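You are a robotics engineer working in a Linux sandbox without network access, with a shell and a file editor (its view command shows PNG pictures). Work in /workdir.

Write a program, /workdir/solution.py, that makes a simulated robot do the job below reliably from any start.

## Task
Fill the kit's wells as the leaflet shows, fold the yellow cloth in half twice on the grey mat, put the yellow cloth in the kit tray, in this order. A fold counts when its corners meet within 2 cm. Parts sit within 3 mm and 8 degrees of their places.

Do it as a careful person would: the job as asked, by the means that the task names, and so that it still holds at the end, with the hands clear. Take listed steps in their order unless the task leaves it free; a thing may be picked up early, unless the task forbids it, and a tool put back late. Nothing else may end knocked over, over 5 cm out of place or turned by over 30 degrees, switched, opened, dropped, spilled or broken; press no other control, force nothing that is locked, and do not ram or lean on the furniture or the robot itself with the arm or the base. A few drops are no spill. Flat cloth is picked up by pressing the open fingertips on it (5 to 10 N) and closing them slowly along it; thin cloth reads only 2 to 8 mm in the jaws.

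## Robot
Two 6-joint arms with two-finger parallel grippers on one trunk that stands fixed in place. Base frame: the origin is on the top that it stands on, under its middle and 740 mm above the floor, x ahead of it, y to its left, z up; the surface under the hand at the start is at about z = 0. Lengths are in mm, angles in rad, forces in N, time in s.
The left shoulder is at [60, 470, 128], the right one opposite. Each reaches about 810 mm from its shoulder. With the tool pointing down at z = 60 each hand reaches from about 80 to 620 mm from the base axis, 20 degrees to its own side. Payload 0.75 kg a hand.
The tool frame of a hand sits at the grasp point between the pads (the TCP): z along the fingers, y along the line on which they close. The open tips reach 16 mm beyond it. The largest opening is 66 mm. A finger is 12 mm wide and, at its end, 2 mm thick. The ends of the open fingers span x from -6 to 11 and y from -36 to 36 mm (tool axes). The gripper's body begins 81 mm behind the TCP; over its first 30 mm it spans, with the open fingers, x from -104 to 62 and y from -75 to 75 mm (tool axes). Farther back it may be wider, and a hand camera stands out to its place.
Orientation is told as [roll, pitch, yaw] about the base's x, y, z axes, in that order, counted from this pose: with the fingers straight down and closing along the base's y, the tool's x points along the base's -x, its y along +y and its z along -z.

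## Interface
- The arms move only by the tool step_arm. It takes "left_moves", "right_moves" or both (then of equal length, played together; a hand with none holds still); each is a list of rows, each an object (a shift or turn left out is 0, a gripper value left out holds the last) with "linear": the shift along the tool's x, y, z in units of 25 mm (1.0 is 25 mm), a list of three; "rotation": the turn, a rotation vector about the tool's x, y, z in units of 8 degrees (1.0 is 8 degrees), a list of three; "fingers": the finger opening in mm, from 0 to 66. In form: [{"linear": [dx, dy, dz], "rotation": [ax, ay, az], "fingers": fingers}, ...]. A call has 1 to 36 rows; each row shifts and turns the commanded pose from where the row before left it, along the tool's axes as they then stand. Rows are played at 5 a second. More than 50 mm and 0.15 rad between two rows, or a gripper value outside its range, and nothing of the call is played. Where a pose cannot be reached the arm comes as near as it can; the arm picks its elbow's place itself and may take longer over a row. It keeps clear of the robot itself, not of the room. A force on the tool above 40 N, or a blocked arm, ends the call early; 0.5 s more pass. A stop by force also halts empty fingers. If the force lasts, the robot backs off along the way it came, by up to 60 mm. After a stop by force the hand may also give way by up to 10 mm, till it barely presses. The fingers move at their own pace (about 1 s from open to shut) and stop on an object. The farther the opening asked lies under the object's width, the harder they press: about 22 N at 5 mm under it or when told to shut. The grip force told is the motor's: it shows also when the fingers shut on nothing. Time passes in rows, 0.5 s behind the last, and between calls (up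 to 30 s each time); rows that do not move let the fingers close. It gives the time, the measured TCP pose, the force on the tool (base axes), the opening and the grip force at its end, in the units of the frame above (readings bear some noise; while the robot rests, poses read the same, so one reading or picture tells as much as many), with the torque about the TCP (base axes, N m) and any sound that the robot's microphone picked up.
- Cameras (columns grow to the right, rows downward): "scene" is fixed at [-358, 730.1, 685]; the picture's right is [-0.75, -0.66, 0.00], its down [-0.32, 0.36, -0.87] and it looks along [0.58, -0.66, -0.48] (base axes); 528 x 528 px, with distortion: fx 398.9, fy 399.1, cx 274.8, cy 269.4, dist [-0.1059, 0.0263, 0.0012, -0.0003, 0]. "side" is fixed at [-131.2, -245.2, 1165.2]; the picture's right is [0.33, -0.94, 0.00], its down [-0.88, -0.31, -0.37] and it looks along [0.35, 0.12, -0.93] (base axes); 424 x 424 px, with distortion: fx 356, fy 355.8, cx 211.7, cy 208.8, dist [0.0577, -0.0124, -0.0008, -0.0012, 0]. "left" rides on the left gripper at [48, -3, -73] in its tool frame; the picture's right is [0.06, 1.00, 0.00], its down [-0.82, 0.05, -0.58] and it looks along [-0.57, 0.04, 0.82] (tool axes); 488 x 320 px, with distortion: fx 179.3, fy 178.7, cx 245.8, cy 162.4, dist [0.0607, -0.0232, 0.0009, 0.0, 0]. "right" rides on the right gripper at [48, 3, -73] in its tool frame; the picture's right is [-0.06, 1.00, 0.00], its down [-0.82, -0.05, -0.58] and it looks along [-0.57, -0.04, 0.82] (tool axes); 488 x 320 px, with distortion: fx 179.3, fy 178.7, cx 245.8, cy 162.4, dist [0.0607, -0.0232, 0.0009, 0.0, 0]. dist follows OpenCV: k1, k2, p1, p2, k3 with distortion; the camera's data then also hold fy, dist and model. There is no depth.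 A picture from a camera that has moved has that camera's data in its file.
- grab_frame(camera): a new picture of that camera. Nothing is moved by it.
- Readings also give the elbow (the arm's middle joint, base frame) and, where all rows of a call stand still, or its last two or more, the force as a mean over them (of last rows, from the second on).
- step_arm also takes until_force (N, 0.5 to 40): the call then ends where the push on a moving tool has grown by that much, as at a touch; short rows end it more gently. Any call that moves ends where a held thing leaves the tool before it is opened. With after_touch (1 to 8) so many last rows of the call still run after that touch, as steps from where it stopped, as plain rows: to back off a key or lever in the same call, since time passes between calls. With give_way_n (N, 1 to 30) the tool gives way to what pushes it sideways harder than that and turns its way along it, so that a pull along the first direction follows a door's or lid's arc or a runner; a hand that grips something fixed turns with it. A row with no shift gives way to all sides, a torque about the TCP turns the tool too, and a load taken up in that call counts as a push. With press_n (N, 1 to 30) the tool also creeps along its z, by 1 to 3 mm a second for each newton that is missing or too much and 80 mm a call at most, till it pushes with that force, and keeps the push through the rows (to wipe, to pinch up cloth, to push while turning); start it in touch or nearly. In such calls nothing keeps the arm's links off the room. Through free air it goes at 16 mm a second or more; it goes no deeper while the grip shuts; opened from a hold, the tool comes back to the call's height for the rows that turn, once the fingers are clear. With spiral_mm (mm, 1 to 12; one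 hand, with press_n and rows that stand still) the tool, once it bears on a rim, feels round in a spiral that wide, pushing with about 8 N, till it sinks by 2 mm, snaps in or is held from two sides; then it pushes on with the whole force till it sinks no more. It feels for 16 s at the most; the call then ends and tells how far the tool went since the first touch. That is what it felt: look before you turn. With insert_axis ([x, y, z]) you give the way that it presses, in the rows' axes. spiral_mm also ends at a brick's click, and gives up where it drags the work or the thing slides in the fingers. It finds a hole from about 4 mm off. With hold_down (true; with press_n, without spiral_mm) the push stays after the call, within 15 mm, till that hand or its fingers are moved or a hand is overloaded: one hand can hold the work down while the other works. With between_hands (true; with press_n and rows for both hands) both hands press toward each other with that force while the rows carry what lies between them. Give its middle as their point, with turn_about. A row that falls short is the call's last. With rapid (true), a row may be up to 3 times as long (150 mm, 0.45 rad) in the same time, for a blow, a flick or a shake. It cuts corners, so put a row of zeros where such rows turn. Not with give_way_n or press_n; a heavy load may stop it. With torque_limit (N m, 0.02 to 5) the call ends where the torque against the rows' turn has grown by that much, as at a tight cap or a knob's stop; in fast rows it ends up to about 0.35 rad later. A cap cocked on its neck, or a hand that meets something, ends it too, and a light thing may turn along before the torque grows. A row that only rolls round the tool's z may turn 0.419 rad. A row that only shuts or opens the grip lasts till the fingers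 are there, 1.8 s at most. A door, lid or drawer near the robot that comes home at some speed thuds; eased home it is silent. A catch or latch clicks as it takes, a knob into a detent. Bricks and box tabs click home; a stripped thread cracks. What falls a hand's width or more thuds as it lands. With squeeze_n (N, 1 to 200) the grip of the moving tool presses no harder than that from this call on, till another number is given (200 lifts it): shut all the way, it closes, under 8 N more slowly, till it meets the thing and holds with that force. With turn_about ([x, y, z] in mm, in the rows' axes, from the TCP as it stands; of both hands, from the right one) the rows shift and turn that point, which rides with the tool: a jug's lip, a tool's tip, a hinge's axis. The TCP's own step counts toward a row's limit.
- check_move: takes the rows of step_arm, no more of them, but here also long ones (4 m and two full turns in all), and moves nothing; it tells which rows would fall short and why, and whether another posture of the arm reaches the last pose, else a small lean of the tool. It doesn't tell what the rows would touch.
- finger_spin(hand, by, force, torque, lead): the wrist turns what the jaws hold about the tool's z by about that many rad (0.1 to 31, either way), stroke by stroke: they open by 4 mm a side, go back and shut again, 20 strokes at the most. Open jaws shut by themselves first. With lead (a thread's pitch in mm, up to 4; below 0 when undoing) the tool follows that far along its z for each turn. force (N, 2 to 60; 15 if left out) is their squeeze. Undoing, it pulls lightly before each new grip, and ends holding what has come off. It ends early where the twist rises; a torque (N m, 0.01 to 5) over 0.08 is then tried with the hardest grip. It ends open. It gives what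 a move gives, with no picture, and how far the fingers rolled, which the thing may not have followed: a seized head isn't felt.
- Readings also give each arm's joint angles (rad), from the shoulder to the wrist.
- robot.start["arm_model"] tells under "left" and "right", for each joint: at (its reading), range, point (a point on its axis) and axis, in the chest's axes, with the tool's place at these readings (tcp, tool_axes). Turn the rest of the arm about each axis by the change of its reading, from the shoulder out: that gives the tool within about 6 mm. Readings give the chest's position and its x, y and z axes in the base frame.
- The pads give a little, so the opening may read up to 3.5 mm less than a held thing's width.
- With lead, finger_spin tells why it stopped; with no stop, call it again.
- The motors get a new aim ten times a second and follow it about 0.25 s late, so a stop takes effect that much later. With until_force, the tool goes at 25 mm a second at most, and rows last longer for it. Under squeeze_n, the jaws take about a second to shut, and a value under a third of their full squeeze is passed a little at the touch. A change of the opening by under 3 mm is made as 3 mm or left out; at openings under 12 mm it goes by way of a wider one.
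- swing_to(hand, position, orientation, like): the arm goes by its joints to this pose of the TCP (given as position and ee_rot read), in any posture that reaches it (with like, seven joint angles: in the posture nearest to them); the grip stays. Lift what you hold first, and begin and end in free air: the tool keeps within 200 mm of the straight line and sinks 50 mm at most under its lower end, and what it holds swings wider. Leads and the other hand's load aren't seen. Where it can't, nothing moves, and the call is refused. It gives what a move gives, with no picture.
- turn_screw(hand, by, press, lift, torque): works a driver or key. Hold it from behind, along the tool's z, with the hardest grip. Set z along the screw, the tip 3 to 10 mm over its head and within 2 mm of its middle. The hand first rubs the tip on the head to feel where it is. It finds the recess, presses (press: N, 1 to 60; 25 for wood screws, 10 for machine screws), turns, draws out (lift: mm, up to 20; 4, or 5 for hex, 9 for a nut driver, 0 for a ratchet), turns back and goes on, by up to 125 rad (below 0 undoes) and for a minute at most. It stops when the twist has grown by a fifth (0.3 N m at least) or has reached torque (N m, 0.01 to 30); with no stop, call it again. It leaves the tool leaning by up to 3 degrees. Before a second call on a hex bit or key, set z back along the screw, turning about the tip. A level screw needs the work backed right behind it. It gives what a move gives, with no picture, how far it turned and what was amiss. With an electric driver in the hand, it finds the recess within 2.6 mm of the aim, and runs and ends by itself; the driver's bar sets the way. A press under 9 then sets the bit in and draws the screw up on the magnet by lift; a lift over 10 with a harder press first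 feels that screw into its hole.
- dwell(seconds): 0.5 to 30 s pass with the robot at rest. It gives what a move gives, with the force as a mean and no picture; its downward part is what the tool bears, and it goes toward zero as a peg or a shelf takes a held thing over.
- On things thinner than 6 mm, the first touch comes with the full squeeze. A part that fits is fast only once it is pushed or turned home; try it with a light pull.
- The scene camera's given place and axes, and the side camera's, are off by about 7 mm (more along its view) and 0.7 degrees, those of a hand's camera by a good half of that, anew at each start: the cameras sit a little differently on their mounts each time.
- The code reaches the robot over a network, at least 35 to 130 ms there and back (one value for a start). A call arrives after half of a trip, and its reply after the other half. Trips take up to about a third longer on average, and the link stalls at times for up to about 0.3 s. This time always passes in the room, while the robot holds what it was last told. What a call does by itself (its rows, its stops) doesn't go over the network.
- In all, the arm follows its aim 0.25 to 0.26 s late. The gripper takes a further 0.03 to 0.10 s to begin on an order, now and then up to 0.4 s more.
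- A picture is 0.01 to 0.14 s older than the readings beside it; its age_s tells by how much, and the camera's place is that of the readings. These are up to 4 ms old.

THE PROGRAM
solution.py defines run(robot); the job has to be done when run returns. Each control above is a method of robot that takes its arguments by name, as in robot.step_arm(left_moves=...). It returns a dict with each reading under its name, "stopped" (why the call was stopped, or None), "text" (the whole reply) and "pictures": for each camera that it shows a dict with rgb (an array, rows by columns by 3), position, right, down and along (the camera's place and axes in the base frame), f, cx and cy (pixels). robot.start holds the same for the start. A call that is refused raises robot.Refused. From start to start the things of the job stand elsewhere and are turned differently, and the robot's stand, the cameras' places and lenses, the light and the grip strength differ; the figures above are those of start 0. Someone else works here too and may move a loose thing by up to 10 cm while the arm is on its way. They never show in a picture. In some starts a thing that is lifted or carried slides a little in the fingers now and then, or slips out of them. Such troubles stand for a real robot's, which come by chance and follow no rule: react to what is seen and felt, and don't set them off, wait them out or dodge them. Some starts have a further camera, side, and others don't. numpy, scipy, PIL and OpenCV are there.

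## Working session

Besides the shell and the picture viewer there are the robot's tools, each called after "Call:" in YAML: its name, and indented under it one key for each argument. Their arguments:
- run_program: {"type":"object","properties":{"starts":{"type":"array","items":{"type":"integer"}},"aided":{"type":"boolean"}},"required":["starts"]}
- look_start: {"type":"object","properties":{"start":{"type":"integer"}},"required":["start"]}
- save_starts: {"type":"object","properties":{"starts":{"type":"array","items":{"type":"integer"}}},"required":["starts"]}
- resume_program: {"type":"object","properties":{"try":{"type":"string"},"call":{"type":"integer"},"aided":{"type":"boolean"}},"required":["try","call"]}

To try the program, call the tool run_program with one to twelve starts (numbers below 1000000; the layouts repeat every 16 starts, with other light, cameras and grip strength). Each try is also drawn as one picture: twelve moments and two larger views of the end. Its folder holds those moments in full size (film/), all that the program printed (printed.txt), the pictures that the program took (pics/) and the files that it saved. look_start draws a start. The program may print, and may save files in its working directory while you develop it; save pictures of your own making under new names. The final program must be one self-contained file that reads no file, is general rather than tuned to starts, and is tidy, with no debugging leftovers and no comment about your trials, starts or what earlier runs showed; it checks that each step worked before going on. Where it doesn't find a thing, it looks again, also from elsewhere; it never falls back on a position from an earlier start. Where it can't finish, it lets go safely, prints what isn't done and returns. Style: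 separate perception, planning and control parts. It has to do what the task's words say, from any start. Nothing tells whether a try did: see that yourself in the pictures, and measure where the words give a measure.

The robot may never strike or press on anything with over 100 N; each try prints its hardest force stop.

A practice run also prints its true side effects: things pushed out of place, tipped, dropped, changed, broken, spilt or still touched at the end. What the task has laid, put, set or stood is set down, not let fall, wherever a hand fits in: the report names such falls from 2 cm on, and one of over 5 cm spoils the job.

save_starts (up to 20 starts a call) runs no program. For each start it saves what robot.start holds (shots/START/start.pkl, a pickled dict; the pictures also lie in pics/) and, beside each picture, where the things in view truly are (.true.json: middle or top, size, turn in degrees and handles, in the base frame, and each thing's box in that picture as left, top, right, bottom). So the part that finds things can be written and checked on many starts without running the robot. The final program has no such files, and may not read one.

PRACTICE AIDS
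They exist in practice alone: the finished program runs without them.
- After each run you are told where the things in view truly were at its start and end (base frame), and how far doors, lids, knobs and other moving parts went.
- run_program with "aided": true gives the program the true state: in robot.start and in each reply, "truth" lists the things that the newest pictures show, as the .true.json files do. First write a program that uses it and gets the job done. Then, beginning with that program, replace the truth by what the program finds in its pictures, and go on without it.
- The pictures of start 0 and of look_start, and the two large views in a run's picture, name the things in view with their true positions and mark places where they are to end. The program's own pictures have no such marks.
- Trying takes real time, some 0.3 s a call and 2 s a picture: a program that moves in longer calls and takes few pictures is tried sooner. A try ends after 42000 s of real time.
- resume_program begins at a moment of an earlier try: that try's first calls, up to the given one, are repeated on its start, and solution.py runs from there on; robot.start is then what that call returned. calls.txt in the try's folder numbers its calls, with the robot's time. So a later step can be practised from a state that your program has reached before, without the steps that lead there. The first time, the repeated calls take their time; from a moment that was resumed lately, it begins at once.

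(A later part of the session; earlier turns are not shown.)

```bash
cd /workdir; for d in $(ls runs | grep start214 | tail -1); do echo $d; cat runs/$d/log.txt | grep -v before; done; cat src/50_paths.py
```

```text
058_start214
[0 499s] VARIANT V['speed']=105
[5 502s] hang 18.7 T1-B1 [16, -4, 1] [[-238, -64, 26], [-254, -60, 25], [-255, -58, 22], [-256, -60, 29]] [[-228, -49, 154], [-189, 55, 152]] [4.8, 3.1] 171.0
[7 508s] stop5 11.0 T1-B1 [6, -1, -4] [[-117, -80, 1], [-124, -79, 5], [-127, -80, 7], [-122, -83, 7]] [[-3, -51, 13], [-2, 61, 9]] [5.0, 3.4] 30.0
[10 510s] land 11.6 T1-B1 [7, -2, -4] [[-117, -80, 1], [-124, -78, 5], [-127, -79, 7], [-123, -81, 8]] [[0, -51, 12], [2, 59, 9]] [5.4, 3.4] 29.0
[14 514s] left 12.2 T1-B1 [7, -3, -4] [[-110, -83, 1], [-117, -80, 5], [-120, -81, 7], [-117, -84, 8]] [[19, -63, 73], [17, 57, 76]] [18.4, 16.3] 14.0
[15 514s] real 170


# ======================================================================================
# Planning: paths
# ======================================================================================

def between(arm, start, end):
    """A function that gives the poses on the straight way from start (0) to end (1), and the turn on it.

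    The tool spins about its own axis the way round that the wrist allows.
    """
    swing = np.cross(start.R[:, 2], end.R[:, 2])
    swing = unit(swing) * np.arctan2(norm(swing), start.R[:, 2] @ end.R[:, 2])
    spin = rotation_vector((rotation(swing) @ start.R).T @ end.R)[2]
    first, last = arm.joints(start), arm.joints(end)
    allowed = (last[5] - first[5]) - (last[0] - first[0])
    spin += 2 * np.pi * np.round((allowed - spin) / (2 * np.pi))

    def pose(share):
        return Pose(start.p + share * (end.p - start.p), rotation(share * swing) @ start.R @ rotation(share * spin * Z))
    return pose, np.hypot(norm(swing), spin)


def nearest_on_path(poses, point):
    """The pose on the lines through these poses that lies nearest to a point."""
    options = []
    for start, end in zip(poses, poses[1:]):
        line = end.p - start.p
        share = np.clip((point - start.p) @ line / max(line @ line, 1e-9), 0, 1)
        options.append(Pose(start.p + share * line, start.R @ rotation(share * rotation_vector(start.R.T @ end.R))))
    return min(options, key=lambda pose: norm(pose.p - point))


def joint_paths(arms, routes, speed):
    """Joint angles for each row of routes that are passed together, leg by leg, easing in and out."""
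    count = max(len(route) for route in routes.values())
    routes = {name: route + route[-1:] * (count - len(route)) for name, route in routes.items()}
    legs, rows = [], []
    for index in range(count - 1):
        ways = {name: between(arms[name], *route[index:index + 2]) for name, route in routes.items()}
        length = max(norm(route[index + 1].p - route[index].p) for route in routes.values())
        legs.append({name: way[0] for name, way in ways.items()})
        rows.append(max(length / min(speed / 5, 42), max(way[1] for way in ways.values()) / 0.12, 1e-6))
    ends = np.r_[0, np.cumsum(rows)]
    pace = np.ones(int(np.ceil(ends[-1])) + (ends[-1] > 1))
    pace[[0, -1]] = 0.5
    paths = {name: [] for name in routes}
    for time in np.cumsum(pace) / pace.sum() * ends[-1]:
        index = min(np.searchsorted(ends, time) - 1, count - 2)
        for name, path in paths.items():
            path.append(arms[name].joints(legs[index][name]((time - ends[index]) / rows[index])))
    return paths


# ======================================================================================
# Planning: keeping clear of things
# ======================================================================================

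# The robot's own mast and arm feet: x, y, radius and height.
ROBOT_FOOTPRINTS = [(0, 0, 51, 42), (0, 0, 45, 120), (-18, 0, 38, 600), (60, 470, 108, 18), (60, -470, 108, 18),
                    (60, 470, 80, 200), (60, -470, 80, 200)]


def round_things(scene, points, margin, without):
    """Upright cylinders, as x, y, radius and height, that make up the robot and the parts within a margin of the points."""
    discs = list(ROBOT_FOOTPRINTS)
    for part, pose in scene.parts.items():
        if part not in without:
            lean = norm(pose.R[:2, 2])
            for z in np.linspace(part.height, 0, 9):
                radius = max(part.radius_at(z - 8 * (z > 8)), 5)
                discs.append((*pose(z * Z)[:2], radius, pose(z * Z)[2] + lean * radius))
    discs = np.array(discs, float)
    outside = np.maximum(points.min(0)[:2] - discs[:, :2], discs[:, :2] - points.max(0)[:2]).max(1)
    return discs[(outside < discs[:, 2] + margin) & (points[:, 2].min() < discs[:, 3] + margin)]


def needed_lift(scene, points, margin, without=()):
    """How far each set of points has to rise to keep a margin from all on the table."""
    flat = points.reshape(-1, 3)
    top = np.full(len(flat), -float(margin))
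    if scene.tray not in without:
        on_tray = (abs(scene.tray.inverse()(flat)[:, :2]) < TRAY_RIM[:2] + margin).all(1)
        top[on_tray] = TRAY_RIM[2]
    x, y, _ = abs(scene.leaflet.inverse()(flat)).T - (margin + 4)
    top = np.maximum(top, np.where((y < LEAFLET_HALF[1]) & (x < LEAFLET_HALF[0]), LEAFLET_HEIGHT * (1 - np.maximum(x, 0) / LEAFLET_HALF[0]), -margin))
    for x, y, radius, height in round_things(scene, flat, margin, without):
        near = (flat[:, 0] - x) ** 2 + (flat[:, 1] - y) ** 2 < (radius + margin) ** 2
        top[near] = np.maximum(top[near], height)
    return np.maximum(top + margin - flat[:, 2], 0).reshape(points.shape[:-1]).max(-1)


def room_for(scene, points, without=(), most=16.0):
    """The margin, from 0 to most, that each set of points keeps from all on the table; 0 too if it dips into the table."""
    flat = points.reshape(-1, 3)
    z = flat[:, 2]
    room = np.where(z < 0, 0, most)
    if scene.tray not in without:
        x, y, _ = local = scene.tray.inverse()(flat).T
        in_bay = np.min([TRAY_INSIDE[0] + x, FOAM_FRONT - x, TRAY_INSIDE[1] - abs(y)], 0) * (z > TRAY_FLOOR)
        room = np.minimum(room, np.maximum((abs(local.T) - TRAY_RIM).max(1), in_bay))
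    x, y, _ = abs(scene.leaflet.inverse()(flat)).T - 4
    slope = LEAFLET_HEIGHT / LEAFLET_HALF[0]
    room = np.minimum(room, np.max([y - LEAFLET_HALF[1], z - LEAFLET_HEIGHT, (z - LEAFLET_HEIGHT + slope * x) / np.hypot(1, slope)], 0))
    for x, y, radius, height in round_things(scene, flat, most, without):
        room = np.minimum(room, np.maximum(np.hypot(flat[:, 0] - x, flat[:, 1] - y) - radius, z - height))
    return np.maximum(room, 0).reshape(points.shape[:-1]).min(-1)


def room_beside(other, surfaces, most=16.0):
    """The same for the margin of each of an arm's surfaces from the other arm's, both as they are and as the robot takes them."""
    distances = [cKDTree(other[kind]).query(surfaces[..., kind, :, :], distance_upper_bound=most + 15)[0].min(-1) for kind in (0, 1)]
    return np.clip(np.min(distances, 0) - 14, 0, most)


def route_over(arm, scene, start, end, body, margin, without=(), via=None):
    """Poses from above start to above end, as low as the points of body, in the tool frame, can pass."""
    way, turn = between(arm, start, end)
    shares = np.linspace(0, 1, 3 + int(max(norm(end.p - start.p), 100 * turn) / 15))
    bend = np.zeros(3) if via is None else via
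    poses = [way(share).shifted(np.sin(np.pi * share) * bend) for share in shares]
    lifts = needed_lift(scene, np.array([pose(body) for pose in poses]), margin, without)
    heights = np.array([pose.p[2] for pose in poses]) + lifts
    apart = np.maximum(abs(np.arange(len(poses))[:, None] - np.arange(len(poses))) - 2, 0)
    heights = (heights - 18 * apart).max(1)
    return [Pose(at_height(pose.p, z), pose.R) for pose, z in zip(poses, heights)]


def lowest_route(arm, scene, start, end, body, margin, without=()):
    """Of the straight route and some bent ones within reach, the one that stays lowest."""
    aside = unit(np.cross(end.p - start.p, Z))
    routes = [route_over(arm, scene, start, end, body, margin, without, bend * aside) for bend in (0, 25, -25, 50, -50, 85, -85)]

    def cost(route):
        points = np.array([pose.p for pose in route])
        beyond_reach = min(arm.margin(arm.joints(pose)) for pose in route) < 0
        return 1e3 * beyond_reach + points[:, 2].max() + points[:, 2].mean() + 0.1 * norm(np.diff(points, axis=0)).sum()
    return min(routes, key=cost)


def swing_rows(arm, postures):
    """Joint angles for each row of a swing that takes the joints evenly from each posture to the next."""
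    rows = []
    for start, end in zip(postures, postures[1:]):
        poses = [arm.read_pose(q) for q in np.linspace(start, end, 13)]
        steps = [first.inverse() * second for first, second in zip(poses, poses[1:])]
        count = 12 * max(max(norm(step.p) / 42, norm(rotation_vector(step.R)) / 0.12) for step in steps)
        rows += list(np.linspace(start, end, int(count) + 2)[1:])
    return rows


def free_swing(arm, scene, start, end, body, other):
    """The rows of a swing from one posture to another, by way of higher and drawn-back poses if room needs that."""
    def retreat(q, rise, back, ahead):
        pose = arm.true_pose(q)
        return arm.within_reach(arm.joints(pose.shifted(rise * Z + ahead * X + back * unit((arm.shoulder - pose.p) * [1, 1, 0]))))

    def room(rows):
        surfaces = np.array([arm.surfaces(q, body) for q in rows])
        return np.min([room_for(scene, surfaces[:, 0]), room_beside(other, surfaces), surfaces[:, 0, :, 2].min(1) - 30], 0).min()

    enough, best = min(room([start, end]), 14) - 1, (-np.inf, None)
    for first, last in sorted(itertools.product([(0, 0, 0), (70, 0, 0), (70, 90, 0), (160, 0, 0), (160, 160, 0), (60, 40, 120)], repeat=2), key=np.sum):
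        rows = swing_rows(arm, [start] + [retreat(q, *way) for q, way in ((start, first), (end, last)) if any(way)] + [end])
        best = max(best, (room(rows), rows), key=lambda option: option[0])
        if best[0] >= enough:
            break
    if best[0] < min(enough, 3):
        raise Hindered("there is no clear way for a hand")
    return best[1]


# ======================================================================================
# Planning: grasps
# ======================================================================================

YAWS = np.arange(-180, 180, 15) * DEG


def open_gap(part):
    return min(2 * part.radius_at(part.grip_height) + 20, FULL_GAP)


def release_gap(part):
    return max(2 * part.radius_at(part.grip_height), 2 * part.radii[-1]) + 9


def merits(arm, scene, poses, gap, without):
    """How good each tool pose is, by its room and by the arm's ease there and above it; very low if impossible."""
    room = room_for(scene, np.array([pose(hand_points(gap)) for pose in poses]), without)
    joints = np.array([arm.joints(pose) for pose in poses])
    ease = np.array([min(arm.margin(q), arm.margin(arm.joints(pose.shifted(70 * Z)))) for q, pose in zip(joints, poses)])
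    return room + 12 * np.minimum(ease, 0.35) - 1e3 * ((room < 2) | (ease < 0.03)), joints


def plan_transfer(arm, scene, part):
    """The best tool pose to grasp a standing part with, and the part's pose in its well that goes with it."""
    standing, best = scene.parts[part], (-500, None, None)
    for pitch in np.array([0, -12, 12, -25, -38, -50]) * DEG:
        grasps = [tool_pose(standing(part.grip_height * Z), yaw, pitch) * Pose(-PAD) for yaw in YAWS]
        seats = [scene.tray * part.well * placed(0, 0, yaw) for yaw in YAWS]
        hold = tool_pose(part.grip_height * Z, 0, pitch) * Pose(-PAD)
        picking, from_joints = merits(arm, scene, grasps, open_gap(part), [part])
        placing, to_joints = merits(arm, scene, [seat * hold for seat in seats], release_gap(part), [part, scene.tray])
        merit = picking[:, None] + placing - 2 * abs(from_joints[:, 5:] - to_joints[:, 5]) - 10 * abs(pitch) - 0.5 * abs(to_joints[:, 5])
        pick, place = np.unravel_index(merit.argmax(), merit.shape)
        if merit[pick, place] > best[0]:
            best = merit[pick, place], grasps[pick], seats[place]
    if best[1] is None:
        raise Unfinished(f"the hand can't get at the {part.name}")
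    return best[1:]


# Spots from which views take in all the table that the right hand works on.
SEARCH_SPOTS = np.array([(380, -380, 0), (320, -60, 0), (150, -220, 0), (260, 120, 0), (330, -540, 0), (520, -330, 0)], float)


def lookouts(arm, spot):
    """Two tool poses from which the hand's camera sees a spot of the table from different sides."""
    outward, chosen = bearing(spot - arm.shoulder), []
    for turn in (-35 * DEG, 35 * DEG):
        options = [tool_pose(at_height(spot - back * heading(outward + turn * share), 215), outward + turn * share, pitch * DEG)
                   for back, pitch, share in ((30, 5, 1), (-40, 18, 1), (-110, 32, 1), (90, -10, 1), (160, -25, 0.6), (260, -35, 0.3))]
        chosen += [pose for pose in options if arm.margin(arm.joints(pose)) > 0.08 and norm((pose.p - arm.shoulder)[:2]) > 200][:1]
    return chosen
```

```bash
cd /workdir; ls; wc -l src/*.py
```

```text
dev
exps
final.py
old
pics
runs
shots
solution.py
src
start0
   254 src/10_geometry.py
    55 src/20_parts.py
   217 src/30_views.py
   201 src/35_scene.py
   133 src/40_find_parts.py
   167 src/45_find_cloth.py
   225 src/50_paths.py
   444 src/55_cloth_plans.py
   273 src/60_control.py
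   150 src/65_grips.py
    49 src/80_job.py
   168 src/82_kit.py
   117 src/84_cloth.py
  2453 total
```

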